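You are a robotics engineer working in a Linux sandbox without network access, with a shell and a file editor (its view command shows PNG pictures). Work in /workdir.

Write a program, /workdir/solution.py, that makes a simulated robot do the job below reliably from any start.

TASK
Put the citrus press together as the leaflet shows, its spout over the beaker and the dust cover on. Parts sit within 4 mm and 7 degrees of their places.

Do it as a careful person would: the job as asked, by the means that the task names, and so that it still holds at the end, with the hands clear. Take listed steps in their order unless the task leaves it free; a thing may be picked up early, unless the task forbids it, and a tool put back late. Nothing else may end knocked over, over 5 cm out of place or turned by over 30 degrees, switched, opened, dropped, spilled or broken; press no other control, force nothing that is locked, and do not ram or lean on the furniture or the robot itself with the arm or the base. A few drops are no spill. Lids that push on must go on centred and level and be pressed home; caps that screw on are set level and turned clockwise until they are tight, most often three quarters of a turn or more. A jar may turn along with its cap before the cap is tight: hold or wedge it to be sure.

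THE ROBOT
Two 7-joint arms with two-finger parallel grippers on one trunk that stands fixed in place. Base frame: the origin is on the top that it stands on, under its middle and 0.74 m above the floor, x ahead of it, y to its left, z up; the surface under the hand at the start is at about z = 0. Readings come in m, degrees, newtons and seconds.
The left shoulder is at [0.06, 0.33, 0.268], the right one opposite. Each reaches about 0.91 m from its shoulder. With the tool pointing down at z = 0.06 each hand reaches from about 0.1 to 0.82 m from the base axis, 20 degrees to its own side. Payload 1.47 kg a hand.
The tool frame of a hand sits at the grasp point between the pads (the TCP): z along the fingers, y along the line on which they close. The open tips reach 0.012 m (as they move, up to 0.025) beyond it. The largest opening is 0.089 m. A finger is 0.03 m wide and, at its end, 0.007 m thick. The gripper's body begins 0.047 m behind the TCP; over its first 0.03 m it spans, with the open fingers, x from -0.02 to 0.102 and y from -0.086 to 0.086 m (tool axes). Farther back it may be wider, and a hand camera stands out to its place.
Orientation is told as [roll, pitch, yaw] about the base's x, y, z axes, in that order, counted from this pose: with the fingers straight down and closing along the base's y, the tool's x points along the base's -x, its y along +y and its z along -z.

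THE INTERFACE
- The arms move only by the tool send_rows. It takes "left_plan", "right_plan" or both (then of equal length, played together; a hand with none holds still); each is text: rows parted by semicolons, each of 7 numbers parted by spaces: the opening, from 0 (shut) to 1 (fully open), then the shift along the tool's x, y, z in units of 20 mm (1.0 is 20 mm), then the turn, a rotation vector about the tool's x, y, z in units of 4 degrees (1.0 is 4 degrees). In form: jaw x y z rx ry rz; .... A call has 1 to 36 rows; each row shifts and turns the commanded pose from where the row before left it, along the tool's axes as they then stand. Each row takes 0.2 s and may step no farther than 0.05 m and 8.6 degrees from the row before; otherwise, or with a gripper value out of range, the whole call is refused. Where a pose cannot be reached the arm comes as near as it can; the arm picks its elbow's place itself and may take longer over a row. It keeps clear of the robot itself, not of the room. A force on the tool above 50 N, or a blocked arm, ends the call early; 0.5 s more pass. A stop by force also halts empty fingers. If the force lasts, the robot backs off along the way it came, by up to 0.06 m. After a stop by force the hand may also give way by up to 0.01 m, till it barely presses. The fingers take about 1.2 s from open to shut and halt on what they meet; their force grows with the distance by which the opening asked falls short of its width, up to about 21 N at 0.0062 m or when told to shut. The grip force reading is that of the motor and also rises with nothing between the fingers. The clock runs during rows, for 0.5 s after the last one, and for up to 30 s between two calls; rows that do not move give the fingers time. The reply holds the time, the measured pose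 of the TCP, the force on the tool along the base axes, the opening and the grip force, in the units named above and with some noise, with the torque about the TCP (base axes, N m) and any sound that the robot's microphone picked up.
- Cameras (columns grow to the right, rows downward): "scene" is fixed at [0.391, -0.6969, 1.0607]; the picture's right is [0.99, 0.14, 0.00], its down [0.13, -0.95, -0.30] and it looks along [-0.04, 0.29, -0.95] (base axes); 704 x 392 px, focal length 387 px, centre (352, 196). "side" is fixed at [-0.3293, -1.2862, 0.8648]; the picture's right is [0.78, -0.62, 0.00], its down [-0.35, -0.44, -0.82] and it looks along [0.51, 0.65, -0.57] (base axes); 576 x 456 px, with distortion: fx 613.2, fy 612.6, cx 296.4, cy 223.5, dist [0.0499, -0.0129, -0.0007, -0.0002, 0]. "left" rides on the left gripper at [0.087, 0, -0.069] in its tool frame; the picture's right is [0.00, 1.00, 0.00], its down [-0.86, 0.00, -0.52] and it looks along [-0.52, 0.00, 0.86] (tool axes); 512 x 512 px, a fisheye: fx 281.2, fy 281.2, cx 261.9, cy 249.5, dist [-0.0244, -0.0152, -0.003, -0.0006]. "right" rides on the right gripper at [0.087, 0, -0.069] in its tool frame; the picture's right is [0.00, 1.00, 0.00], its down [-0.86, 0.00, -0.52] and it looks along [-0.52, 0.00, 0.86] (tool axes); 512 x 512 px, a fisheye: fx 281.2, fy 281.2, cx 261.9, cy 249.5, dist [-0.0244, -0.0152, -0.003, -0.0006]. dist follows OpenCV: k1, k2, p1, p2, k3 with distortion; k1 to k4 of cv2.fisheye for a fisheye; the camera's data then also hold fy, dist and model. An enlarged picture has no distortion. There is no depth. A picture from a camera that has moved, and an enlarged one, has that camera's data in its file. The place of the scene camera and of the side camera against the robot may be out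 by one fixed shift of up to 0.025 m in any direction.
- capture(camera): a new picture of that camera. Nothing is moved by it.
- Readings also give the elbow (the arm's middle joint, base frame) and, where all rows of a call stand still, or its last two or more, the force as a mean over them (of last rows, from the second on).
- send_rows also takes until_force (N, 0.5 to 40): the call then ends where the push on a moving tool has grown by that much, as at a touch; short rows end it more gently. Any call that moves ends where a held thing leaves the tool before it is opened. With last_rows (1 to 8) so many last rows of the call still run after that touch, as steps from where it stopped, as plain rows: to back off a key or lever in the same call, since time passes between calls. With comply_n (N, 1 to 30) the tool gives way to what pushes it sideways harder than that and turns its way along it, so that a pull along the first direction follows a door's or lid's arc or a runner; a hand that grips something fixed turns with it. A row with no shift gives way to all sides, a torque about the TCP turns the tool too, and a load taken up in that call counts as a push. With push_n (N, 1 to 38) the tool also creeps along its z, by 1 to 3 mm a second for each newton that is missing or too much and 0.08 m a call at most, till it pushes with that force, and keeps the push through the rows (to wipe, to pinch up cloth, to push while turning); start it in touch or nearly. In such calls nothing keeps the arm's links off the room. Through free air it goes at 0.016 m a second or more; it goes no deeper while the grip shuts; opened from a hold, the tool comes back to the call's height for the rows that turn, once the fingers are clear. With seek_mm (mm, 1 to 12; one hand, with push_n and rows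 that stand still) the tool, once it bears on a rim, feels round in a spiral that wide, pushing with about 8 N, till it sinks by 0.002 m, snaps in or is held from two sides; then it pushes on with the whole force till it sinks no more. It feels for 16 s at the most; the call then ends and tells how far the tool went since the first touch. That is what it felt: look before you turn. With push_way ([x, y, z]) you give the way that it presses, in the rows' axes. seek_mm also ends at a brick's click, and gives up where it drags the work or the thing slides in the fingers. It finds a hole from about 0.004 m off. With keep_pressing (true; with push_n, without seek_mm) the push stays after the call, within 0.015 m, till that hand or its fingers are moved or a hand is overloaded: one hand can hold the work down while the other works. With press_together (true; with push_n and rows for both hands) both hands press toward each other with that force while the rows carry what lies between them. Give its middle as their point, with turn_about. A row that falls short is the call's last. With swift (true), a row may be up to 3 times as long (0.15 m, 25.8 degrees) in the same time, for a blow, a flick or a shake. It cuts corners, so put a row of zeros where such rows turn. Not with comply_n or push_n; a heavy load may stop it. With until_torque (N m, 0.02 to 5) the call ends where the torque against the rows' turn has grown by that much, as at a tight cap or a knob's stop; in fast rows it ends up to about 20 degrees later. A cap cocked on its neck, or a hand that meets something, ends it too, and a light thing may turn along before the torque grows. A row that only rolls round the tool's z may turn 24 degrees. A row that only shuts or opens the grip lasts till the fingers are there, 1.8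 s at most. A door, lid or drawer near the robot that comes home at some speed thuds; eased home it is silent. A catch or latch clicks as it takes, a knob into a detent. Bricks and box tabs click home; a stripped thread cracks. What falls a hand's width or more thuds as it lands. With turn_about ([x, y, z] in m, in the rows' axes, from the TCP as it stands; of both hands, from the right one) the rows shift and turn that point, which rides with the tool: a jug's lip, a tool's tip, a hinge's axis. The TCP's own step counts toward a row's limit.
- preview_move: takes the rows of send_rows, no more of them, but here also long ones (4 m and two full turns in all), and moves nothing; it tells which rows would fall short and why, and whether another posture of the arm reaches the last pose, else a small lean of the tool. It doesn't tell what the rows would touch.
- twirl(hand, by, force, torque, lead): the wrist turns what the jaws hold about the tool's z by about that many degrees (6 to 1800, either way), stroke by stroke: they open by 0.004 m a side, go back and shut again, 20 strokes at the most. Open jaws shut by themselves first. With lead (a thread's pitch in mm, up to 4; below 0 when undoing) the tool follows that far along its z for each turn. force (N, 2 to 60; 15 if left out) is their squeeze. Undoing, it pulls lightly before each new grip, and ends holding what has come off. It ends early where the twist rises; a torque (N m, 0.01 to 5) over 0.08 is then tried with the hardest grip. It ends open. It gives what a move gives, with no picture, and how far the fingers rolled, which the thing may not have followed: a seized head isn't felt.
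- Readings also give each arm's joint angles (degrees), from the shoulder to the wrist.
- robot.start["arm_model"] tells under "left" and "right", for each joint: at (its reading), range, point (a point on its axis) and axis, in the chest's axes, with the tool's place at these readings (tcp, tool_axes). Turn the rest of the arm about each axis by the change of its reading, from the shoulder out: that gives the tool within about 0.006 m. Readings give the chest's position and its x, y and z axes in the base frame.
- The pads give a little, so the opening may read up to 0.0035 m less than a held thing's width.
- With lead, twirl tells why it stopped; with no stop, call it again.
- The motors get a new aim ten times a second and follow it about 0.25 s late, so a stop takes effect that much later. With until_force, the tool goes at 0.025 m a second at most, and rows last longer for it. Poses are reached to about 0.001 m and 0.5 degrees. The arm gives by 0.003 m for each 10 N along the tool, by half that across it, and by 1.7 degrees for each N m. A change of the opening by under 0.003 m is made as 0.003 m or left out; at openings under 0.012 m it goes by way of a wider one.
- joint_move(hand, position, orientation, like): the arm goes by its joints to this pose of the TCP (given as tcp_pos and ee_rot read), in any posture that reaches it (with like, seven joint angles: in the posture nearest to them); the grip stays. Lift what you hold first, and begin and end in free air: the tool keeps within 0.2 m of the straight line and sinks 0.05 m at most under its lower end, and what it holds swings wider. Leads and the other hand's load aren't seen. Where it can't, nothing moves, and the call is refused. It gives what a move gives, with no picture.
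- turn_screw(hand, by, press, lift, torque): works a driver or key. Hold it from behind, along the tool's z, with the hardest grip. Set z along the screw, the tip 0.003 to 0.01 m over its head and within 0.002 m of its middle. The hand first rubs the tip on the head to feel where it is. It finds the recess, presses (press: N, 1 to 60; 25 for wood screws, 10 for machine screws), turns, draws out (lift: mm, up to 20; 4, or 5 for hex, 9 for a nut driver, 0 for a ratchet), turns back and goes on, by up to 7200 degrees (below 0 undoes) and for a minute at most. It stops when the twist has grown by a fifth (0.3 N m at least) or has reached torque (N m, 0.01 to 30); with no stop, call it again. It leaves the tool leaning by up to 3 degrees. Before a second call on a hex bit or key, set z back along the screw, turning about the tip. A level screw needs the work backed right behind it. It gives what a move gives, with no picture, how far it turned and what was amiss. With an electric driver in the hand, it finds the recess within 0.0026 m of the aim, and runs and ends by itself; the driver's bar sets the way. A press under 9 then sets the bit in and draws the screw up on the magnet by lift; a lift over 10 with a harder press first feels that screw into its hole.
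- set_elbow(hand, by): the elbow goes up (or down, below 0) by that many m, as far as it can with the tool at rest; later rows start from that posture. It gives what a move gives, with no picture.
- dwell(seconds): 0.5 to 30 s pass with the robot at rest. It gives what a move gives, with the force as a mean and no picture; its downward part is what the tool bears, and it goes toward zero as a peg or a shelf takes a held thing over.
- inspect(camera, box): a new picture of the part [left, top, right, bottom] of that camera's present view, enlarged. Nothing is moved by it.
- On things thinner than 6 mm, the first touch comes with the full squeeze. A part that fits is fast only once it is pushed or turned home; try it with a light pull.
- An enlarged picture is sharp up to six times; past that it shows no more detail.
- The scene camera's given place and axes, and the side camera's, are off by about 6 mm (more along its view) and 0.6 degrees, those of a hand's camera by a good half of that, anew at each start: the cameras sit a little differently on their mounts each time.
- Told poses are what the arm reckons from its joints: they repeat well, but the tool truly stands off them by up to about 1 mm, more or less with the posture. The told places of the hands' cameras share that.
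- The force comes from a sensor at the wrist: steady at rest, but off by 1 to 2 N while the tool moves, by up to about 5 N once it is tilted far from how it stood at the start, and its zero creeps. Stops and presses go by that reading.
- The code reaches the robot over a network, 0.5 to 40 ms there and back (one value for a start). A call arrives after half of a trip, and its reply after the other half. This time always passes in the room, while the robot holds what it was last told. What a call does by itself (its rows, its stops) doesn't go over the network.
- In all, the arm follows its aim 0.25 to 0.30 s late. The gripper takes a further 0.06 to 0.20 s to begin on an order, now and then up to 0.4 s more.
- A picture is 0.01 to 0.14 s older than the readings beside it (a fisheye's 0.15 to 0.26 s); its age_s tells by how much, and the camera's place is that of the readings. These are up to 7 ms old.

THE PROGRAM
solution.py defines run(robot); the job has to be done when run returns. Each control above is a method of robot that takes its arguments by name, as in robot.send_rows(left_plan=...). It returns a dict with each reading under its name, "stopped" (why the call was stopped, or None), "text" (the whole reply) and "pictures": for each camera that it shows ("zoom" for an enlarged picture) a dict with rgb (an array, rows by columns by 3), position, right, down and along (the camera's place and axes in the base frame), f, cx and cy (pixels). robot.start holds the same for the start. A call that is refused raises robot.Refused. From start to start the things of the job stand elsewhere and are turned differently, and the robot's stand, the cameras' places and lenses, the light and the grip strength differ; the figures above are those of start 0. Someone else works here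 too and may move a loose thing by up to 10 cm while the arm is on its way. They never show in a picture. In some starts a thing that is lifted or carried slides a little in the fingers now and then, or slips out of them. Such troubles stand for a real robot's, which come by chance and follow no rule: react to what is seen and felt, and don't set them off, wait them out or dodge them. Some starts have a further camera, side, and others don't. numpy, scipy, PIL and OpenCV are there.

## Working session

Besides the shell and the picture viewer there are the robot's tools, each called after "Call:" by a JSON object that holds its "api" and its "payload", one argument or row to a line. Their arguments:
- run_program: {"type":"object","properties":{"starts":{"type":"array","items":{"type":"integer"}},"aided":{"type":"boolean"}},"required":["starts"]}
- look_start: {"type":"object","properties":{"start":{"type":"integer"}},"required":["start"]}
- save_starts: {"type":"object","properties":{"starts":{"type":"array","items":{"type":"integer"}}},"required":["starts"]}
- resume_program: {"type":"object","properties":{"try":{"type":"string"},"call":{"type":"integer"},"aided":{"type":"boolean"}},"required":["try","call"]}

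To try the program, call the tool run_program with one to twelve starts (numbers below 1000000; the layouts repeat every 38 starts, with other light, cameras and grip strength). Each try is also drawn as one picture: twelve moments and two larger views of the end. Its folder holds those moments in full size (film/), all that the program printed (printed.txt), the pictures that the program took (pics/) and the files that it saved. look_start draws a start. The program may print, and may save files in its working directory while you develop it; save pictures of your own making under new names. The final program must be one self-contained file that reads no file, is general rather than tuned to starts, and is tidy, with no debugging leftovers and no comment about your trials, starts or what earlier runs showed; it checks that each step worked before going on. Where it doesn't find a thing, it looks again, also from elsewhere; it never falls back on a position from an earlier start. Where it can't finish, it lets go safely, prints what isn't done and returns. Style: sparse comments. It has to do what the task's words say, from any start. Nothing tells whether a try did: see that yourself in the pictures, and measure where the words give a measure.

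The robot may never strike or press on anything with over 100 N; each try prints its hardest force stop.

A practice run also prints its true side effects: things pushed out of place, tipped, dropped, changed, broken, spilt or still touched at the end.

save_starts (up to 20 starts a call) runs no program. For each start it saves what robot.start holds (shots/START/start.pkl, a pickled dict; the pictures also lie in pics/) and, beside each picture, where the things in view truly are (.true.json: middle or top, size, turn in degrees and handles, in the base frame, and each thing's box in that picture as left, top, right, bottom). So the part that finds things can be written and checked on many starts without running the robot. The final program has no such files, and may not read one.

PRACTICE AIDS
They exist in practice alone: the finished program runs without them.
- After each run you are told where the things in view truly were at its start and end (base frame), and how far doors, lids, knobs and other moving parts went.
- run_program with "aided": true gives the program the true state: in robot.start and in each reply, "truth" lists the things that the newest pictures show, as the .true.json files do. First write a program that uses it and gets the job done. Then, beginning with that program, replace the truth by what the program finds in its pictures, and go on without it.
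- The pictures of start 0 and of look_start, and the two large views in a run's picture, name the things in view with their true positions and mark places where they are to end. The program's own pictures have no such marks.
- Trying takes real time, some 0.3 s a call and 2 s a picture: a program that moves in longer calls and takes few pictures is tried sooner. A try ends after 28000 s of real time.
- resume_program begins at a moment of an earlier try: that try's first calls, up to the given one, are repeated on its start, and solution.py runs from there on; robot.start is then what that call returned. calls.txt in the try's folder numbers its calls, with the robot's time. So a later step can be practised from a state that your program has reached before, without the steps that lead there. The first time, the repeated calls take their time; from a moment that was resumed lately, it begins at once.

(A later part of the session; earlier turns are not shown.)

```bash
cd /workdir; ls; ls runs; wc -l src/* dev/*; cat src/10_geom.py src/20_parts.py
```

```text
__pycache__
dev
pics
runs
shots
solution.py
src
start0
tmp
002_start0
003_start0
004_start12
005_start18
006_start9
007_start0
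007_start5
008_start38
008_start39
008_start40
008_start41
008_start42
008_start43
008_start44
008_start45
008_start46
008_start47
009_start4
010_start5
011_start4
012_start4
012_start6
   314 src/10_geom.py
   118 src/20_parts.py
   311 src/30_vision.py
   179 src/40_arm.py
   181 src/45_plan.py
   406 src/50_job.py
     2 dev/build.sh
    25 dev/data.py
    11 dev/e1.py
    23 dev/e2.py
    37 dev/e3.py
    29 dev/e4.py
    25 dev/e5.py
    12 dev/e6.py
    56 dev/hook.py
    29 dev/lay.py
    84 dev/lib0.py
    47 dev/measure.py
    13 dev/mont.py
    10 dev/pk2png.py
    18 dev/shapes0.py
    26 dev/t_cal.py
    14 dev/t_detect.py
    14 dev/t_easel.py
    22 dev/t_plan.py
    30 dev/t_tray.py
    11 dev/unproj.py
  2047 total
import collections
import itertools
import math

import cv2
import numpy as np
from scipy.optimize import least_squares
from scipy.spatial.transform import Rotation

MM = 0.001
SIDES = ('left', 'right')


# ---------------------------------------------------------------- poses

def frame(x=0.0, y=0.0, z=0.0, yaw=0.0):
    c, s = math.cos(math.radians(yaw)), math.sin(math.radians(yaw))
    return np.array([[c, -s, 0, x], [s, c, 0, y], [0, 0, 1, z], [0, 0, 0, 1.0]])


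def twist(v):
    """Pose from a shift (m) and a rotation vector (rad)."""
    T = np.eye(4)
    T[:3, :3] = cv2.Rodrigues(np.array(v[3:], float))[0]
    T[:3, 3] = v[:3]
    return T


def turn(axis, degrees):
    return twist([0, 0, 0, *(np.radians(degrees) * np.eye(3)['xyz'.index(axis)])])


def lifted(T, dz):
    return frame(z=dz) @ T


def inv(T):
    U = np.eye(4)
    U[:3, :3] = T[:3, :3].T
    U[:3, 3] = -T[:3, :3].T @ T[:3, 3]
    return U


def apply(T, P):
    return np.asarray(P) @ T[:3, :3].T + T[:3, 3]


def norm(v):
    return np.linalg.norm(v, axis=-1)


def wrap(a, period=360.0):
    return (a + period / 2) % period - period / 2


def yaw_of(T):
    return math.degrees(math.atan2(T[1, 0] - T[0, 1], T[0, 0] + T[1, 1]))


def tilt_of(T):
    return math.degrees(math.acos(np.clip(T[2, 2], -1, 1)))


def gap(A, B):
    """Distance (m) and angle (degrees) between two poses."""
    c = (np.trace(A[:3, :3].T @ B[:3, :3]) - 1) / 2
    return norm(A[:3, 3] - B[:3, 3]), math.degrees(math.acos(np.clip(c, -1, 1)))


# ---------------------------------------------------------------- shapes

class Shape:
    """Turned profiles (x, y, [(r, z), ...]) and tapered blocks (x, y, z0, z1, hx0, hy0, hx1, hy1), in mm.

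    Blocks listed as marks are drawn but hide nothing."""

    def __init__(self, turned=(), blocks=(), marks=(), step=2.5):
        self.segments, self.planes, self.rings, lines = [], [], [], []
        for x, y, profile in turned:
            p = np.array(profile, float) * MM
            d = np.diff(p, axis=0)
            n = np.column_stack([d[:, 1], -d[:, 0]]) / norm(d)[:, None]
            closed = np.allclose(p[0], p[-1])
            for i in range(len(d)):
                self.segments.append([x * MM, y * MM, *p[i], *p[i + 1], *n[i]])
                if p[i, 0] > 0 and (i or closed):
                    self.rings.append([x * MM, y * MM, *p[i], *n[i - 1], *n[i]])
        for k, (x, y, z0, z1, *half) in enumerate([*blocks, *marks]):
            half = (half * 2)[:4]
            signs = np.array([[1, 1], [-1, 1], [-1, -1], [1, -1]])
            lo = np.column_stack([signs * half[:2] + (x, y), [z0] * 4]) * MM
            hi = np.column_stack([signs * half[2:] + (x, y), [z1] * 4]) * MM
            lines += [(c[i - 1], c[i]) for c in (lo, hi) for i in range(4)] + list(zip(lo, hi))
            if k < len(blocks):
                n = np.cross(np.roll(lo, -1, 0) - lo, hi - lo)
                n = np.vstack([n / norm(n)[:, None], [0, 0, -1], [0, 0, 1]])
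                self.planes.append(np.column_stack([n, (n * np.vstack([lo, lo[:1], hi[:1]])).sum(1)]))
        self.segments = np.array(self.segments).reshape(-1, 8)
        self.planes = np.array(self.planes).reshape(-1, 6, 4)
        self.step = step * MM
        P, D, outline = [np.zeros((0, 3))], [np.zeros((0, 3))], [np.zeros((0, 2, 3))]
        for a, b in lines:
            if norm(b - a) > 2.5 * MM:
                p, d = self.along(a, b)
                P, D, outline = P + [p], D + [d], outline + [np.zeros((len(p), 2, 3))]
        for x, y, r, z, *n in self.rings:
            a = np.linspace(0, 2 * np.pi, int(np.clip(2 * np.pi * r / self.step, 16, 96)), endpoint=False)
            c, s, o = np.cos(a), np.sin(a), np.ones(len(a))
            P.append(np.column_stack([x + r * c, y + r * s, z * o]))
            D.append(np.column_stack([-s, c, 0 * o]))
            smooth = n[0] * n[2] + n[1] * n[3] > 0.85
            outline.append(smooth * np.stack([np.column_stack([u * c, u * s, v * o]) for u, v in (n[:2], n[2:])], 1))
        self.points, self.tangents, self.faces = np.vstack(P), np.vstack(D), np.vstack(outline)
        lo, hi = self.points.min(0), self.points.max(0)
        self.middle = (lo + hi) / 2
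        self.radius = norm(self.points - self.middle).max()

    def along(self, a, b):
        n = int(np.clip(round(norm(b - a) / self.step), 2, 30))
        return a + np.outer((np.arange(n) + 0.5) / n, b - a), np.tile((b - a) / norm(b - a), (n, 1))

    def edges(self, eye):
        """Points and directions of the creases and of the outline as seen from eye."""
        facing = (self.faces * (eye - self.points)[:, None]).sum(2)
        keep = facing[:, 0] * facing[:, 1] <= 0
        P, D = [self.points[keep]], [self.tangents[keep]]
        for x, y, r0, z0, r1, z1, nr, nz in self.segments:
            if abs(nr) < 0.05 or nr < 0 or abs(z1 - z0) < 2.5 * MM:
                continue
            c = (r0 - nz / nr * (eye[2] - z0)) / max(math.hypot(eye[0] - x, eye[1] - y), 1e-6)
            if abs(c) < 1:
                for side in (-1, 1):
                    a = math.atan2(eye[1] - y, eye[0] - x) + side * math.acos(c)
                    ends = [np.array([x + r * math.cos(a), y + r * math.sin(a), z]) for r, z in ((r0, z0), (r1, z1))]
                    p, d = self.along(*ends)
                    P, D = P + [p], D + [d]
        return np.vstack(P), np.vstack(D)

    def cast(self, eye, rays):
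        """Distance from eye along each unit ray to the first surface."""
        best = np.full(len(rays), np.inf)
        to = self.middle - eye
        near = np.flatnonzero(to @ to - (rays @ to) ** 2 < self.radius ** 2)
        d = rays[near]
        dx, dy, dz = d.T[:, :, None]
        hits = [np.full((len(d), 1), np.inf)]
        with np.errstate(all='ignore'):
            if len(self.segments):
                x, y, r0, z0, r1, z1 = self.segments.T[:6]
                ox, oy, flat = eye[0] - x, eye[1] - y, z0 == z1
                t = (z0 - eye[2]) / dz
                r = np.hypot(ox + t * dx, oy + t * dy)
                hits.append(np.where(flat & ((r - r0) * (r - r1) <= 0), t, np.inf))
                k = (r1 - r0) / (z1 - z0)
                e = r0 + k * (eye[2] - z0)
                a, b = dx * dx + dy * dy - (k * dz) ** 2, ox * dx + oy * dy - e * k * dz
                root = np.sqrt(b * b - a * (ox * ox + oy * oy - e * e))
                for t in ((-b - root) / a, (-b + root) / a):
                    z = eye[2] + t * dz
                    hits.append(np.where(~flat & ((z - z0) * (z - z1) <= 0), t, np.inf))
            if len(self.planes):
                slope = np.einsum('ni,bfi->nbf', d, self.planes[..., :3]) + 1e-12
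                t = (self.planes[..., 3] - self.planes[..., :3] @ eye) / slope
                enter, leave = np.where(slope < 0, t, -np.inf).max(2), np.where(slope > 0, t, np.inf).min(2)
                hits.append(np.where(enter < leave, enter, np.inf))
        t = np.hstack(hits)
        best[near] = np.where(t > 0, t, np.inf).min(1)
        return best


def depth_to(bodies, eye, rays):
    """Distance along rays (base frame) to the nearest of the (shape, pose) bodies."""
    best = np.full(len(rays), np.inf)
    for shape, T in bodies:
        best = np.minimum(best, shape.cast(apply(inv(T), eye), rays @ T[:3, :3]))
    return best


class Group:
    """Bodies that are treated as one shape."""

    def __init__(self, bodies):
        self.bodies = bodies
        self.points = np.vstack([apply(T, shape.points) for shape, T in bodies])
        self.middle, self.radius = np.array([0, 0, self.points[:, 2].max()]), bodies[0][0].radius

    def edges(self, eye):
        edges = [(*shape.edges(apply(inv(T), eye)), T) for shape, T in self.bodies]
        return np.vstack([apply(T, P) for P, _, T in edges]), np.vstack([D @ T[:3, :3].T for _, D, T in edges])

    def cast(self, eye, rays):
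        return depth_to(self.bodies, eye, rays)


def covered(view, bodies):
    """A mask of the pixels that the bodies take up."""
    uv = np.mgrid[2:view.w:4, 2:view.h:4].T
    hit = np.isfinite(depth_to(bodies, view.eye, view.rays(uv.reshape(-1, 2)))).reshape(uv.shape[:2])
    return cv2.resize(hit.astype(np.uint8), (view.w, view.h))


# ---------------------------------------------------------------- pictures

class View:
    def __init__(self, picture, mount=np.eye(4), hand=(), side=None):
        self.hand, self.side = list(hand), side
        self.rgb = np.ascontiguousarray(picture['rgb'])
        self.h, self.w = self.rgb.shape[:2]
        self.told = np.eye(4)
        self.told[:3] = np.column_stack([picture[k] for k in ('right', 'down', 'along', 'position')])
        u, _, vt = np.linalg.svd(self.told[:3, :3])
        self.told[:3, :3] = u @ vt
        self.f = np.array([picture['f'], picture.get('fy', picture['f'])])
        self.centre = np.array([picture['cx'], picture['cy']]) - 0.5
        self.fisheye = picture.get('model') == 'fisheye'
        self.k = list(picture['dist']) if picture.get('dist') is not None else [0.0] * 4
        self.fields = {}
        self.set_mount(mount)

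    def set_mount(self, mount):
        self.mount, self.pose = mount, self.told @ mount
        self.eye = self.pose[:3, 3]

    def project(self, P):
        q = (np.asarray(P) - self.eye) @ self.pose[:3, :3]
        r = np.hypot(q[..., 0], q[..., 1]) + 1e-12
        if self.fisheye:
            a = np.minimum(np.arctan2(r, q[..., 2]), 1.45)
            s = a * (1 + sum(k * a ** (2 * i + 2) for i, k in enumerate(self.k)))
        else:
            a = np.minimum(r / np.maximum(q[..., 2], 1e-6), 1.5 if self.k[0] else 50)
            s = a * (1 + self.k[0] * a ** 2 + self.k[1] * a ** 4)
        return q[..., :2] * (s / r)[..., None] * self.f + self.centre

    def rays(self, uv):
        q = (np.asarray(uv, float) - self.centre) / self.f
        s = norm(q) + 1e-12
        a = s.copy()
        for _ in range(8):
            a = s / np.maximum(1 + sum(k * a ** (2 * i + 2) for i, k in enumerate(self.k[:4 if self.fisheye else 2])), 0.7)
        a = a if self.fisheye else np.arctan(a)
        d = np.concatenate([q * (np.sin(a) / s)[..., None], np.cos(a)[..., None]], -1)
        return d @ self.pose[:3, :3].T

    def on_plane(self, uv, z):
        d = self.rays(uv)
        return self.eye + d * ((z - self.eye[2]) / np.minimum(d[..., 2], -0.02))[..., None]

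    def inside(self, uv, margin=3):
        ok = (uv.min(-1) >= margin) & (uv[..., 0] < self.w - 1 - margin) & (uv[..., 1] < self.h - 1 - margin)
        return ok & (norm(uv - self.centre) < 0.54 * self.w - margin) if self.fisheye else ok

    def scale(self, P):
        """Pixels a metre at P."""
        return self.f[0] / norm(np.asarray(P) - self.eye)

    def unhidden(self):
        """A mask of the pixels that the gripper leaves free."""
        if 'free' not in self.fields:
            self.fields['free'] = 1 - cv2.dilate(covered(self, self.hand), np.ones((9, 9)))
        return self.fields['free']

    def gradients(self):
        if 'g' not in self.fields:
            g = cv2.GaussianBlur(np.log(self.rgb.astype(np.float32) + 25), (0, 0), 0.9)
            gx, gy = (cv2.Sobel(g, cv2.CV_32F, *d, scale=0.125) for d in ((1, 0), (0, 1)))
            self.fields['g'] = gx, gy, float(np.median(np.sqrt((gx * gx + gy * gy).sum(2))[::3, ::3])) + 0.002
        return self.fields['g']

    def grain(self, blur):
        """Edge direction as a doubled angle, its length saturating with contrast."""
        key = round(2 * math.log2(max(blur, 0.7)))
        if key not in self.fields:
            gx, gy, noise = self.gradients()
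            xx, yy, xy = (gx * gx).sum(2), (gy * gy).sum(2), (gx * gy).sum(2)
            field = np.dstack([xx - yy, 2 * xy]) / (xx + yy + (4 * noise) ** 2)[..., None]
            self.fields[key] = cv2.GaussianBlur(field, (0, 0), 2 ** (key / 2))
        return self.fields[key]

    def sample(self, image, uv):
        flat = uv.reshape(-1, 2).astype(np.float32)
        n = len(flat)
        grid = np.resize(flat, (max(1, -(-n // 1024)), 1024, 2)) if n else np.zeros((1, 1, 2), np.float32)
        out = cv2.remap(image, grid, None, cv2.INTER_LINEAR)
        return out.reshape(-1, *image.shape[2:])[:n].reshape(*uv.shape[:-1], *image.shape[2:])

    def visible_edges(self, shape, T, hiding=()):
        """The shape's edge points and directions (own frame) that this view can see."""
        P, D = shape.edges(apply(inv(T), self.eye))
        W = apply(T, P)
        keep = self.inside(self.project(W)) & (W[:, 2] > -2 * MM)
        P, D, W = P[keep], D[keep], W[keep]
        dist = norm(W - self.eye)
        keep = depth_to([(shape, T), *self.hand, *hiding], self.eye, (W - self.eye) / dist[:, None]) > dist - 0.4 * MM
        return P[keep], D[keep]

    def normals(self, T, P, D):
        uv = self.project(apply(T, P))
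        t = self.project(apply(T, P + 0.2 * MM * D)) - uv
        return uv, np.column_stack([-t[:, 1], t[:, 0]]) / (norm(t)[:, None] + 1e-9)

    def match(self, uv, n, reach):
        """For each point the likeliest edge along its normal: offset in pixels and weight."""
        gx, gy, noise = self.gradients()
        s = np.arange(-math.ceil(reach) - 1, math.ceil(reach) + 2)
        at = uv[:, None] + s[None, :, None] * n[:, None]
        x, y, nx, ny = self.sample(gx, at), self.sample(gy, at), n[:, :1, None], n[:, 1:, None]
        e, cross = norm(x * nx + y * ny), norm(y * nx - x * ny)
        a, m, b = e[:, :-2], e[:, 1:-1], e[:, 2:]
        offset = s[1:-1] + np.clip(0.5 * (a - b) / np.minimum(a - 2 * m + b, -1e-9), -0.5, 0.5)
        good = (m >= a) & (m > b) & (m > 2 * noise) & (cross[:, 1:-1] < 0.5 * m) & (abs(offset) < reach)
        strength = good * m / (m + 6 * noise)
        pick = np.arange(len(uv)), (strength * np.exp(-2 * (offset / reach) ** 2)).argmax(1)
        return offset[pick], strength[pick]


# ---------------------------------------------------------------- the kit (mm)

def solid(*profile):
    return 0, 0, [(0, 0), *profile]


SHAPES = {
    'base': Shape(
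        [solid((62, 0), (62, 10), (61, 10), (61, 91), (61.1, 91), (61.1, 95), (30, 95), (30, 101), (28, 103), (0, 103)),
         (0, -102, [(0, 0), (40, 0), (40, 12), (37, 12), (35.8, 10), (35.8, 6), (0, 6)])],
        [(0, 0, 103, 111.5, 4, 4), (0, 0, 111.5, 113, 4, 4, 2.5, 2.5), (14.1, -55.4, 95, 102, 3, 3),
         (-14.1, -55.4, 95, 102, 3, 3)]),
    'dish': Shape([solid((35, 0), (35, 19), (31, 19), (31, 4), (0, 4))]),
    'beaker': Shape([solid((28, 0), (28.6, 64.5), (27.1, 66), (25.4, 66), (25, 4), (0, 4))]),
    'spindle': Shape([solid((9, 0), (9, 30), (8, 31), (0, 31))],
                     [(0, 0, 31, 51.5, 5, 5), (0, 0, 51.5, 53, 5, 5, 3.5, 3.5)], step=1.5),
    'bowl': Shape([(0, 0, [(10, 9), (62, 9), (62, 45), (58, 45), (58, 13), (14.5, 13), (14.5, 31), (10, 31), (10, 9)])],
                  [(0, -80.5, 3, 6, 9.9, 19.5), (8.4, -80.5, 6, 16.5, 1.5, 19.5), (-8.4, -80.5, 6, 16.5, 1.5, 19.5)]),
    'strainer': Shape([(0, 0, [(10.3, 0), (56, 0), (56, 28.5), (54.7, 30), (52, 30), (52, 4), (10.3, 4), (10.3, 0)])]),
    'paddle': Shape([solid((13, 0), (13, 12), (0, 12))], [(0, 0, 0.5, 11.4, 46, 2)], [(0, 0, 12, 12, 5.4, 5.4)], 1.8),
    'small cone': Shape([solid((24, 0), (24, 3), (20, 3), (20, 13), (17.6, 20), (11.5, 30), (2, 38), (0, 38))]),
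    'large cone': Shape([solid((28.5, 0), (28.5, 13), (24.4, 24), (16.5, 36), (1, 48), (0, 48))]),
    'cover': Shape([solid((61.5, 0), (61.5, 42), (43, 65), (11, 65), (11, 70), (12.8, 70), (12.8, 85), (11.8, 86),
                          (0, 86))]),
}
PAINTED = {**SHAPES, 'cover': Shape([(0, 0, [(0, 70), (12.8, 70), (12.8, 86), (0, 86)])]),
           'base': Shape([solid((61, 0), (61, 95), (0, 95))])}
LEAFLET = Shape(blocks=[(0, 0, 0, 297, 210, 1)], step=10)

# colour, the radius of its patch, how far the patch's middle may lie off, turns to try
Part = collections.namedtuple('Part', 'colour blob slack yaws')
PARTS = {
    'base': Part('dark', 60, 35, range(0, 360, 12)),
    'dish': Part('green', 35, 14, [0]),
    'beaker': Part('blue', 32, 14, [0]),
    'spindle': Part('dark', 10, 12, range(0, 90, 15)),
    'bowl': Part('cream', 60, 30, range(0, 360, 12)),
    'strainer': Part('metal', 50, 30, [0]),
    'paddle': Part('green', 14, 12, range(0, 180, 10)),
    'small cone': Part('yellow', 22, 10, [0]),
    'large cone': Part('orange', 28, 10, [0]),
    'cover': Part('dark', 14, 10, [0]),
}

# In the leaflet's order: y and z of the seat on the base, the height where the part first meets it, its symmetry,
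# and the part that shows where the seat is.
Seat = collections.namedtuple('Seat', 'y z entry period anchor')
SEATS = {
    'dish': Seat(-102, 6, 12, 15, 'base'),
    'beaker': Seat(-102, 10, 25, 15, 'dish'),
    'spindle': Seat(0, 103, 113, 90, 'base'),
    'bowl': Seat(0, 95, 147, 360, 'spindle'),
    'strainer': Seat(0, 126, 156, 15, 'spindle'),
    'paddle': Seat(0, 134, 156, 180, 'spindle'),
    'small cone': Seat(0, 146, 156, 15, 'spindle'),
    'large cone': Seat(0, 149, 178, 15, 'small cone'),
    'cover': Seat(0, 140, 160, 15, 'large cone'),
}

# the pinch's distance from the axis, its width, the lowest place for the fingertips, the hand's turns
Pinch = collections.namedtuple('Pinch', 'y width floor yaws')
ANY_WAY = range(0, 360, 15)
PINCHES = {
    'dish': [Pinch(31.1, 7.9, 8, ANY_WAY), Pinch(-31.1, 7.9, 8, ANY_WAY), Pinch(0, 70, 8, ANY_WAY)],
    'beaker': [Pinch(0, 57, 42, ANY_WAY)],
    'spindle': [Pinch(0, 10, 33.5, range(0, 360, 90))],
    'bowl': [Pinch(0, 29, 16, ANY_WAY)],
    'strainer': [Pinch(52.9, 6.2, 16.5, ANY_WAY), Pinch(-52.9, 6.2, 16.5, ANY_WAY)],
    'paddle': [Pinch(0, 26, 2, (0, 15, 165, 180, 195, 345))],
    'small cone': [Pinch(0, 40, 4.5, ANY_WAY)],
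    'large cone': [Pinch(0, 57, 2, ANY_WAY)],
    'cover': [Pinch(0, 25.6, 69, ANY_WAY)],
}

# upright posts (x, y, radius, top) that cover the parts that one post fits badly
POSTS = {
    'base': [(0, 0, 62, 103), (0, 0, 7, 113), (0, -102, 40, 12)],
    'bowl': [(0, 0, 62, 45), (0, -72, 12, 17), (0, -91, 13, 17)],
    'paddle': [(0, 0, 13, 12)] + [(x, 0, 6, 12) for x in (-41, -30, -19, 19, 30, 41)],
    'cover': [(0, 0, 62, 52), (0, 0, 52, 65), (0, 0, 13, 86)],
}


def seat_of(name):
    return frame(0, SEATS[name].y * MM, SEATS[name].z * MM)


# ---------------------------------------------------------------- the gripper

def tip_reach(width):
    """How far the fingertips stand beyond the tool point."""
    return math.sqrt(0.055 ** 2 - (width / 2 - 0.0085) ** 2) - 0.03


def knuckle(width):
    return [np.interp(width, [0, 0.036, 0.062, 0.089], v) for v in ([49, 64, 73, 84], [-38, -45, -53, -63])]


def gripper_shape(width):
    h, tip, (ky, kz) = width / 2 / MM, tip_reach(width) / MM, knuckle(width)
    blocks = [(0, 0, -200, -47, 34, 50, 22, 50)]
    for s in (-1, 1):
        blocks += [(0, s * (h + 3.5), tip - 9, tip + 1, 16, 4.5), (0, s * (h + 6), tip - 40, tip - 9, 16, 7),
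                   (0, s * (h + 7), -50, tip - 34, 20, 24, 19, 12), (0, s * (ky - 18), kz - 10, kz + 14, 16, 22)]
    return Shape(blocks=blocks, step=100)


def gripper_balls(width):
    """Spheres (x, y, z, radius) that cover the hand; the first 12 are the fingers."""
    h, tip, (ky, kz) = width / 2 / MM, tip_reach(width) / MM, knuckle(width)
    balls = [(x, s * (h + r), tip - z, r) for s in (-1, 1) for x in (-11, 11) for r, z in ((4, 4), (6, 15), (7, 30))]
    balls += [(0, s * (h + 7 + f * (ky - h - 17)), tip - 40 + f * (kz - tip + 40), 17) for s in (-1, 1) for f in (0, 0.5, 1)]
    balls += [(0, y, z, r) for y in (-27, 0, 27) for z, r in ((-69, 26), (-95, 30), (-120, 33))]
    balls += [(0, 0, z, 50) for z in (-160, -200, -240, -280)]
    balls += [(87, 0, -75, 21), (60, 0, -97, 13), (-45, 0, -88, 22), (-45, 0, -108, 22)]
    return np.array(balls) * MM
```

```bash
cd /workdir; cat src/30_vision.py
```

```text
# ---------------------------------------------------------------- seeing

TABLE = np.array([[-0.04, -1.0], [0.72, 1.0]])
FLAT = np.array([20 * MM, 20 * MM, 0, 0, 0, 0.5])
STEADY = np.array([2 * MM, 2 * MM, 0, 0, 0, 0.002])
FREE = np.array([4 * MM] * 3 + [0.1] * 3)
SLIDING = np.array([3 * MM, 0.5 * MM, 3 * MM, 0, 0, 0])
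ROCKING = np.array([3 * MM, 0.5 * MM, 3 * MM, 0.01, 0.08, 0.02])
MOUNT_PLAY = np.array([4 * MM] * 3 + [0.008] * 3)
ARM_PLAY = np.array([0.15 * MM] * 3 + [0.0003] * 3)


def ramp(v, a, b):
    return np.clip((v - a) / (b - a), 0, 1)


# red and blue against green, brightness (all as logs against the table) and texture
COLOURS = {
    'dark': lambda r, b, l, t: ramp(l, -0.2, -0.7) * ramp(abs(r) + abs(b), 0.45, 0.3),
    'green': lambda r, b, l, t: ramp(r, -0.06, -0.18) * ramp(b, -0.06, -0.2),
    'blue': lambda r, b, l, t: ramp(r, -0.1, -0.22) * ramp(b, -0.03, 0.05),
    'yellow': lambda r, b, l, t: ramp(b, -0.3, -0.7) * ramp(r, -0.15, 0) * ramp(r, 0.42, 0.3),
    'orange': lambda r, b, l, t: ramp(b, -0.3, -0.6) * ramp(r, 0.28, 0.42),
    'cream': lambda r, b, l, t: ramp(b, -0.02, -0.08) * ramp(b, -0.35, -0.25) * ramp(l, -0.4, 0) * ramp(r, -0.08, 0),
    'metal': lambda r, b, l, t: ramp(t, 0.25, 0.6) * ramp(abs(r) + abs(b), 0.25, 0.12) * ramp(l, -0.9, -0.5),
    'vivid': lambda r, b, l, t: np.maximum(ramp(np.hypot(r, b), 0.25, 0.45), ramp(l, -0.7, -0.95)),
}


def grid(lo, hi, step):
    x, y = np.meshgrid(np.arange(lo[0], hi[0] + 1e-9, step), np.arange(lo[1], hi[1] + 1e-9, step), indexing='ij')
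    return np.stack([x, y, 0 * x], -1)


def on_table(P):
    return (P[..., :2] > TABLE[0]).all(-1) & (P[..., :2] < TABLE[1]).all(-1)


def spun(T, yaw, point=(0, 0, 0)):
    """T turned about the upright through one of its points."""
    A = frame(*apply(T, point))
    return A @ frame(yaw=yaw) @ inv(A) @ T


def nudged(T, x, axes=np.eye(4), point=(0, 0, 0)):
    """T shifted and turned about one of its points, along the given axes."""
    A = axes.copy()
    A[:3, 3] = apply(T, point)
    return A @ twist(x) @ inv(A) @ T


def tint(view):
    if 'tint' not in view.fields:
        L = np.log(cv2.GaussianBlur(view.rgb.astype(np.float32), (0, 0), 1.0) + 10)
        uv = grid((4, 4), (view.w, view.h), 12)[..., :2].reshape(-1, 2)
        bare = view.inside(uv) & on_table(view.on_plane(uv, 0)) & (view.sample(view.unhidden(), uv) > 0)
        L -= np.median(view.sample(L, uv[bare] if bare.any() else uv), 0)
        gx, gy, noise = view.gradients()
        e = norm(np.hypot(gx, gy))
        texture = cv2.GaussianBlur(e / (e + 3 * noise), (0, 0), 3)
        view.fields['tint'] = L[..., 0] - L[..., 1], L[..., 2] - L[..., 1], L.mean(2), texture
    return view.fields['tint']


def colour_map(view, colour):
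    if colour not in view.fields:
        view.fields[colour] = COLOURS[colour](*tint(view)).astype(np.float32)
    return view.fields[colour]


def in_sight(view, P, hiding=()):
    d = norm(P - view.eye)
    return view.inside(view.project(P)) & (depth_to([*view.hand, *hiding], view.eye, (P - view.eye) / d[:, None]) > d)


def colour_match(view, name, T, hiding=()):
    """How much of the part's outline is filled with its colour, less the share of that colour just outside."""
    shape, middle = PAINTED[name], apply(T, PAINTED[name].middle)
    r = 1.5 * shape.radius * view.scale(middle)
    uv = (view.project(middle) + grid((-r, -r), (r, r), r / 20)[..., :2])
    rays = view.rays(uv.reshape(-1, 2))
    own = depth_to([(shape, T)], view.eye, rays).reshape(uv.shape[:2])
    other = depth_to([*view.hand, *hiding], view.eye, rays).reshape(uv.shape[:2])
    body = np.isfinite(own).astype(np.uint8)
    inner = (own < other) & view.inside(uv)
    outer = (cv2.dilate(body, np.ones((7, 7))) > cv2.dilate(body, np.ones((3, 3)))) & np.isinf(other) & view.inside(uv)
    if inner.sum() < 0.3 * body.sum() + 1:
        return 0.0
    value = view.sample(colour_map(view, PARTS[name].colour), uv)
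    return max(0.0, value[inner].mean() - 0.7 * value[outer].sum() / (outer.sum() + 1))


def search(views, shape, T, radius, step, yaws=(0,), hiding=()):
    """For each turn, the shift over the table where the edges agree best: (score, pose), best first."""
    shifts = grid((-radius, -radius), (radius, radius), step).reshape(-1, 1, 3)
    found = []
    for yaw in yaws:
        U, score = spun(T, yaw, shape.middle * (tilt_of(T) > 45)), np.zeros(len(shifts))
        for view in views:
            P, D = view.visible_edges(shape, U, hiding)
            skip = len(P) // (40000 // len(shifts) + 40) + 1
            n = view.normals(U, P[::skip], D[::skip])[1]
            want = np.column_stack([n[:, 0] ** 2 - n[:, 1] ** 2, 2 * n[:, 0] * n[:, 1]])
            field = view.grain(0.6 * step * view.scale(apply(T, shape.middle)))
            score += skip * ((view.sample(field, view.project(apply(U, P[::skip]) + shifts)) * want).sum(2) - 0.04).sum(1)
        found.append((score.max(), frame(*shifts[score.argmax(), 0]) @ U))
    return sorted(found, key=lambda f: -f[0])


def adjust(sightings, sigma, reaches):
    """The parameters (about 0, by sigma) that lay the shapes' edges on those seen, and the share found of each.

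    A sighting is (view, shape, what hides it, the indices of its parameters, their map to its pose)."""
    sigma = np.array(sigma, float)
    x = np.zeros(len(sigma))
    for reach in reaches:
        H, g, support = np.eye(len(x)), -x, []
        for view, shape, hiding, index, pose in sightings:
            T = pose((x * sigma)[index])
            P, D = view.visible_edges(shape, T, hiding)
            scale = view.scale(apply(T, shape.middle))
            uv, n = view.normals(T, P, D)
            pixels = max(reach * scale, 1.6)
            offset, strength = view.match(uv, n, pixels)
            J = np.zeros((len(P), len(x)))
            for i in np.array(index)[sigma[index] > 0]:
                moved = pose((x * sigma + 1e-5 * (np.arange(len(x)) == i))[index])
                J[:, i] = ((view.project(apply(moved, P)) - uv) * n).sum(1) * sigma[i] / 1e-5
            w = strength / (1 + (offset / (0.4 * pixels)) ** 2) / (1 + (0.5 * MM * scale) ** 2)
            H, g = H + J.T @ (J * w[:, None]), g + J.T @ (w * offset)
            support.append((np.sqrt(strength) * (abs(offset) < 0.7 + 0.35 * MM * scale)).sum() / (len(P) + 8))
        x += np.linalg.solve(H, g)
    return x * sigma, np.array(support)


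def fit(views, shape, T, hiding=(), sigma=FLAT, reach=3 * MM, axes=np.eye(4), point=(0, 0, 0)):
    """The pose near T that the edges show, and their share that supports it in each view."""
    x, support = adjust([(v, shape, hiding, list(range(6)), lambda x: nudged(T, x, axes, point)) for v in views],
                        sigma, np.geomspace(reach, 0.7 * MM, 6))
    return nudged(T, x, axes, point), support


def refind(view, shape, T, hiding, radius, yaws=(0,), sigma=FLAT):
    """The best supported pose within the radius of T, and that support."""
    starts = [T] + [U for _, U in search([view], shape, T, radius, max(radius / 7, MM), yaws, hiding)[:2]]
    U, support = max((fit([view], shape, U, hiding, sigma, 2.5 * MM) for U in starts), key=lambda f: f[1][0])
    return U, support[0]


def fit_held(view, shape, hand, hold, usual):
    """The pose of a held part and its support. The part is sought lower, then tilted, while that is less than usual."""
    pinch, best = apply(inv(hold), (0, 0, 0.018)), (None, -1)
    for tilt, slide in itertools.product((None, 0, -0.12, 0.12, -0.25, 0.25), (0, 3, 6, 9, 12, -3, 16)):
        T = nudged(hand @ hold, (0, 0, slide * MM, 0, tilt or 0, 0), hand, pinch)
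        T, support = fit([view], shape, T, (), SLIDING if tilt is None else ROCKING, 2.5 * MM, hand, pinch)
        score = support[0] - 0.03 * (tilt is not None)
        if score > best[1]:
            best = T, score
        if best[1] >= 0.87 * usual:
            break
    return best


def fit_in_depth(view, shape, T):
    """The pose as one picture shows it by itself, the height left free."""
    return max((fit([view], shape, lifted(T, z * MM), (), FLAT + (0, 0, 8 * MM, 0, 0, 0), 4 * MM) for z in (0, -7, 7)),
               key=lambda f: f[1][0])


def align(sightings, bodies):
    """Rough corrections to the mounts that make the (view, name, pose) sightings of each body agree."""
    def residuals(x):
        mounts, places = x[:12].reshape(2, 6), dict(zip(bodies, x[12:].reshape(-1, 2)))
        errors = [(mounts / MOUNT_PLAY).ravel()]
        for view, name, T in sightings:
            shape, rest = bodies[name]
            p = apply(T, shape.middle)
            moved = view.pose @ twist(mounts[SIDES.index(view.side)]) @ inv(view.pose)
            e, ray = apply(moved, p) - apply(rest, shape.middle) - (*places[name], 0), p - view.eye
            errors.append((e - (1 - shape.radius / norm(ray)) * ray * (e @ ray) / (ray @ ray)) / MM)
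        return np.concatenate(errors)

    x = least_squares(residuals, np.zeros(12 + 2 * len(bodies)), loss='soft_l1', x_scale=MM).x
    return x[:12].reshape(2, 6), x[12:].reshape(-1, 2)


def calibrate(sightings, bodies, views):
    """Mend the views' mounts by (view, name, pose) sightings of still bodies; gives their poses and the support."""
    mounts, places = align(sightings, bodies)
    poses = {name: frame(*place) @ bodies[name][1] for name, place in zip(bodies, places)}
    blocks = [*SIDES, *bodies, *views]
    sigma = np.concatenate([MOUNT_PLAY] * len(SIDES) + [FLAT] * len(bodies) + [ARM_PLAY] * len(views))

    def sighting(view, name):
        def pose(x):
            return view.pose @ inv(view.pose @ twist(x[:6] + x[12:])) @ nudged(poses[name], x[6:12])
        return view, bodies[name][0], (), [6 * blocks.index(b) + i for b in (view.side, name, view) for i in range(6)], pose

    for reach in (4 * MM, 2.5 * MM, 0):
        for view in views:
            view.set_mount(view.mount @ twist(mounts[SIDES.index(view.side)]))
        if reach:
            x, support = adjust([sighting(v, n) for v, n, _ in sightings], sigma, np.geomspace(reach, 0.7 * MM, 7))
            mounts = x = x.reshape(-1, 6)
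            poses = {name: nudged(T, x[blocks.index(name)]) for name, T in poses.items()}
    return poses, support


def seeds(view, name, height, count):
    """Places on the table where the part's colour gathers."""
    part, step = PARTS[name], 4 * MM
    G = grid(*TABLE, step) + (0, 0, height)
    uv = view.project(G)
    value = view.sample(colour_map(view, part.colour) * view.unhidden(), uv) * view.inside(uv)
    size = part.blob * MM / step
    value = cv2.GaussianBlur(value, (0, 0), 0.5 * size) - 0.8 * cv2.GaussianBlur(value, (0, 0), 1.3 * size)
    peaks = (value >= cv2.dilate(value, np.ones((int(size) * 2 + 1,) * 2))) & (value > 0.06)
    return G[peaks][np.argsort(-value[peaks])][:count] * (1, 1, 0)


def judge(views, name, T, radius, yaws, hiding=()):
    """How well the part matches, in the views that show the place, at its best pose near T; and that pose."""
    shape, middle = SHAPES[name], apply(T, PAINTED[name].middle)
    views = [v for v in views if in_sight(v, middle + 0.01 * np.vstack([np.eye(3), -np.eye(3)]), hiding).sum() > 3]
    if not views:
        return 0.0, T
    step = max(radius / 7, 1.2 / max(v.scale(middle) for v in views))
    T = search(views, shape, T, radius, step, yaws, hiding)[0][1]
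    if max(colour_match(v, name, T, hiding) for v in views) < 0.08:
        return 0.0, T
    T, support = fit(views, shape, T, hiding, reach=max(1.5 * step, 3 * MM))
    weight = np.array([v.scale(middle) for v in views]) ** 4
    return np.average(support * np.sqrt([colour_match(v, name, T, hiding) for v in views]), weights=weight), T


def turns(name, T):
    return PARTS[name].yaws if tilt_of(T) < 10 or tilt_of(T) > 170 else range(0, 360, 15)


def detect(view, name, rests=(np.eye(4),), hiding=()):
    """Every likely pose of the part in one picture: (quality, pose, view)."""
    found = []
    for rest in rests:
        middle = apply(rest, PAINTED[name].middle)
        for p in seeds(view, name, middle[2], 2 if PARTS[name].blob > 40 else 5):
            T = frame(*(p - middle * (1, 1, 0))) @ rest
            found.append((*judge([view], name, T, PARTS[name].slack * MM, turns(name, rest), hiding), view))
    return [f for f in found if f[0] > 0.12]


def clusters(name, found):
    """Sightings grouped by place, the weightiest group first and each with its best sighting first."""
    groups = []
    for f in sorted(found, key=lambda f: -f[0]):
        for group in groups:
            d, a = norm(apply(f[1] - group[0][1], PAINTED[name].middle)), abs(tilt_of(f[1]) - tilt_of(group[0][1]))
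            if d < 0.02 and a < 20:
                group.append(f)
                break
        else:
            groups.append([f])
    return sorted(groups, key=lambda g: -sum(f[0] ** 2 * 0.7 ** i for i, f in enumerate(g)))


def ranked(views, name, groups, hiding=()):
    """The groups' poses, judged in all views together: (quality, pose), best first."""
    return sorted((judge(views, name, g[0][1], 10 * MM, turns(name, g[0][1]), hiding) for g in groups[:4]),
                  key=lambda f: -f[0])


def bare_in(view, P, bodies):
    """Which points the view shows with neither the gripper nor the bodies there or close by."""
    uv, free = view.project(P), view.unhidden() * (1 - cv2.dilate(covered(view, bodies), np.ones((7, 7))))
    return view.inside(uv) & (view.sample(free, uv) > 0)


def find_easels(views, bodies):
    """Where the leaflets stand: the middle of each one's foot, its y pointing to the back."""
    step = 4 * MM
    G = grid((0.3, -1.2), (0.7, 1.2), step)
    rise, looks = np.zeros(G.shape[:2]), np.zeros(G.shape[:2])
    for view in views:
        paper, table = (view.sample(tint(view)[2], view.project(G + d)) for d in ((0.003, 0, 0.006), (-0.009, 0, 0)))
        weight = bare_in(view, G, bodies) * view.scale(G) ** 4
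        rise, looks = rise + weight * ramp(paper - table, 0.05, 0.2), looks + weight
    foot = np.where(looks > 0, rise / (looks + 1e-9), 0.3)
    j, lines, easels = np.arange(105), [], []
    for yaw in range(-12, 13):
        kernel = np.zeros((31, len(j)))
        kernel[15 - np.round((j - 52) * math.tan(math.radians(yaw))).astype(int), j] = 1 / len(j)
        lines.append(cv2.filter2D(foot, -1, kernel, borderType=cv2.BORDER_CONSTANT))
    lines = np.array(lines)
    while lines.max() > 0.55:
        k, i, j = np.unravel_index(lines.argmax(), lines.shape)
        lines[:, :, max(0, j - 100):j + 100] = 0
        T = frame(*G[i, j], k - 12 - 90) @ turn('x', -30)
        easels.append(fit(views, LEAFLET, T, bodies, reach=15 * MM)[0] @ turn('x', 30))
    return easels


def find_clutter(views, bodies):
    """Spots where something that is none of the given bodies stands up from the table."""
    G = (grid(*TABLE, 0.01) + (0, 0, 0.05)).reshape(-1, 3)
    looks, marks = np.zeros(len(G)), np.zeros(len(G))
    for view in views:
        seen = bare_in(view, G, bodies) & (norm(G - view.eye) < 1.7 * (view.eye[2] - 0.05))
        vivid = cv2.dilate(colour_map(view, 'vivid'), np.ones((5, 5)))
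        looks, marks = looks + seen, marks + seen * (view.sample(vivid, view.project(G)) > 0.5)
    return G[(marks >= 2) & (marks > 0.6 * looks), :2]
```

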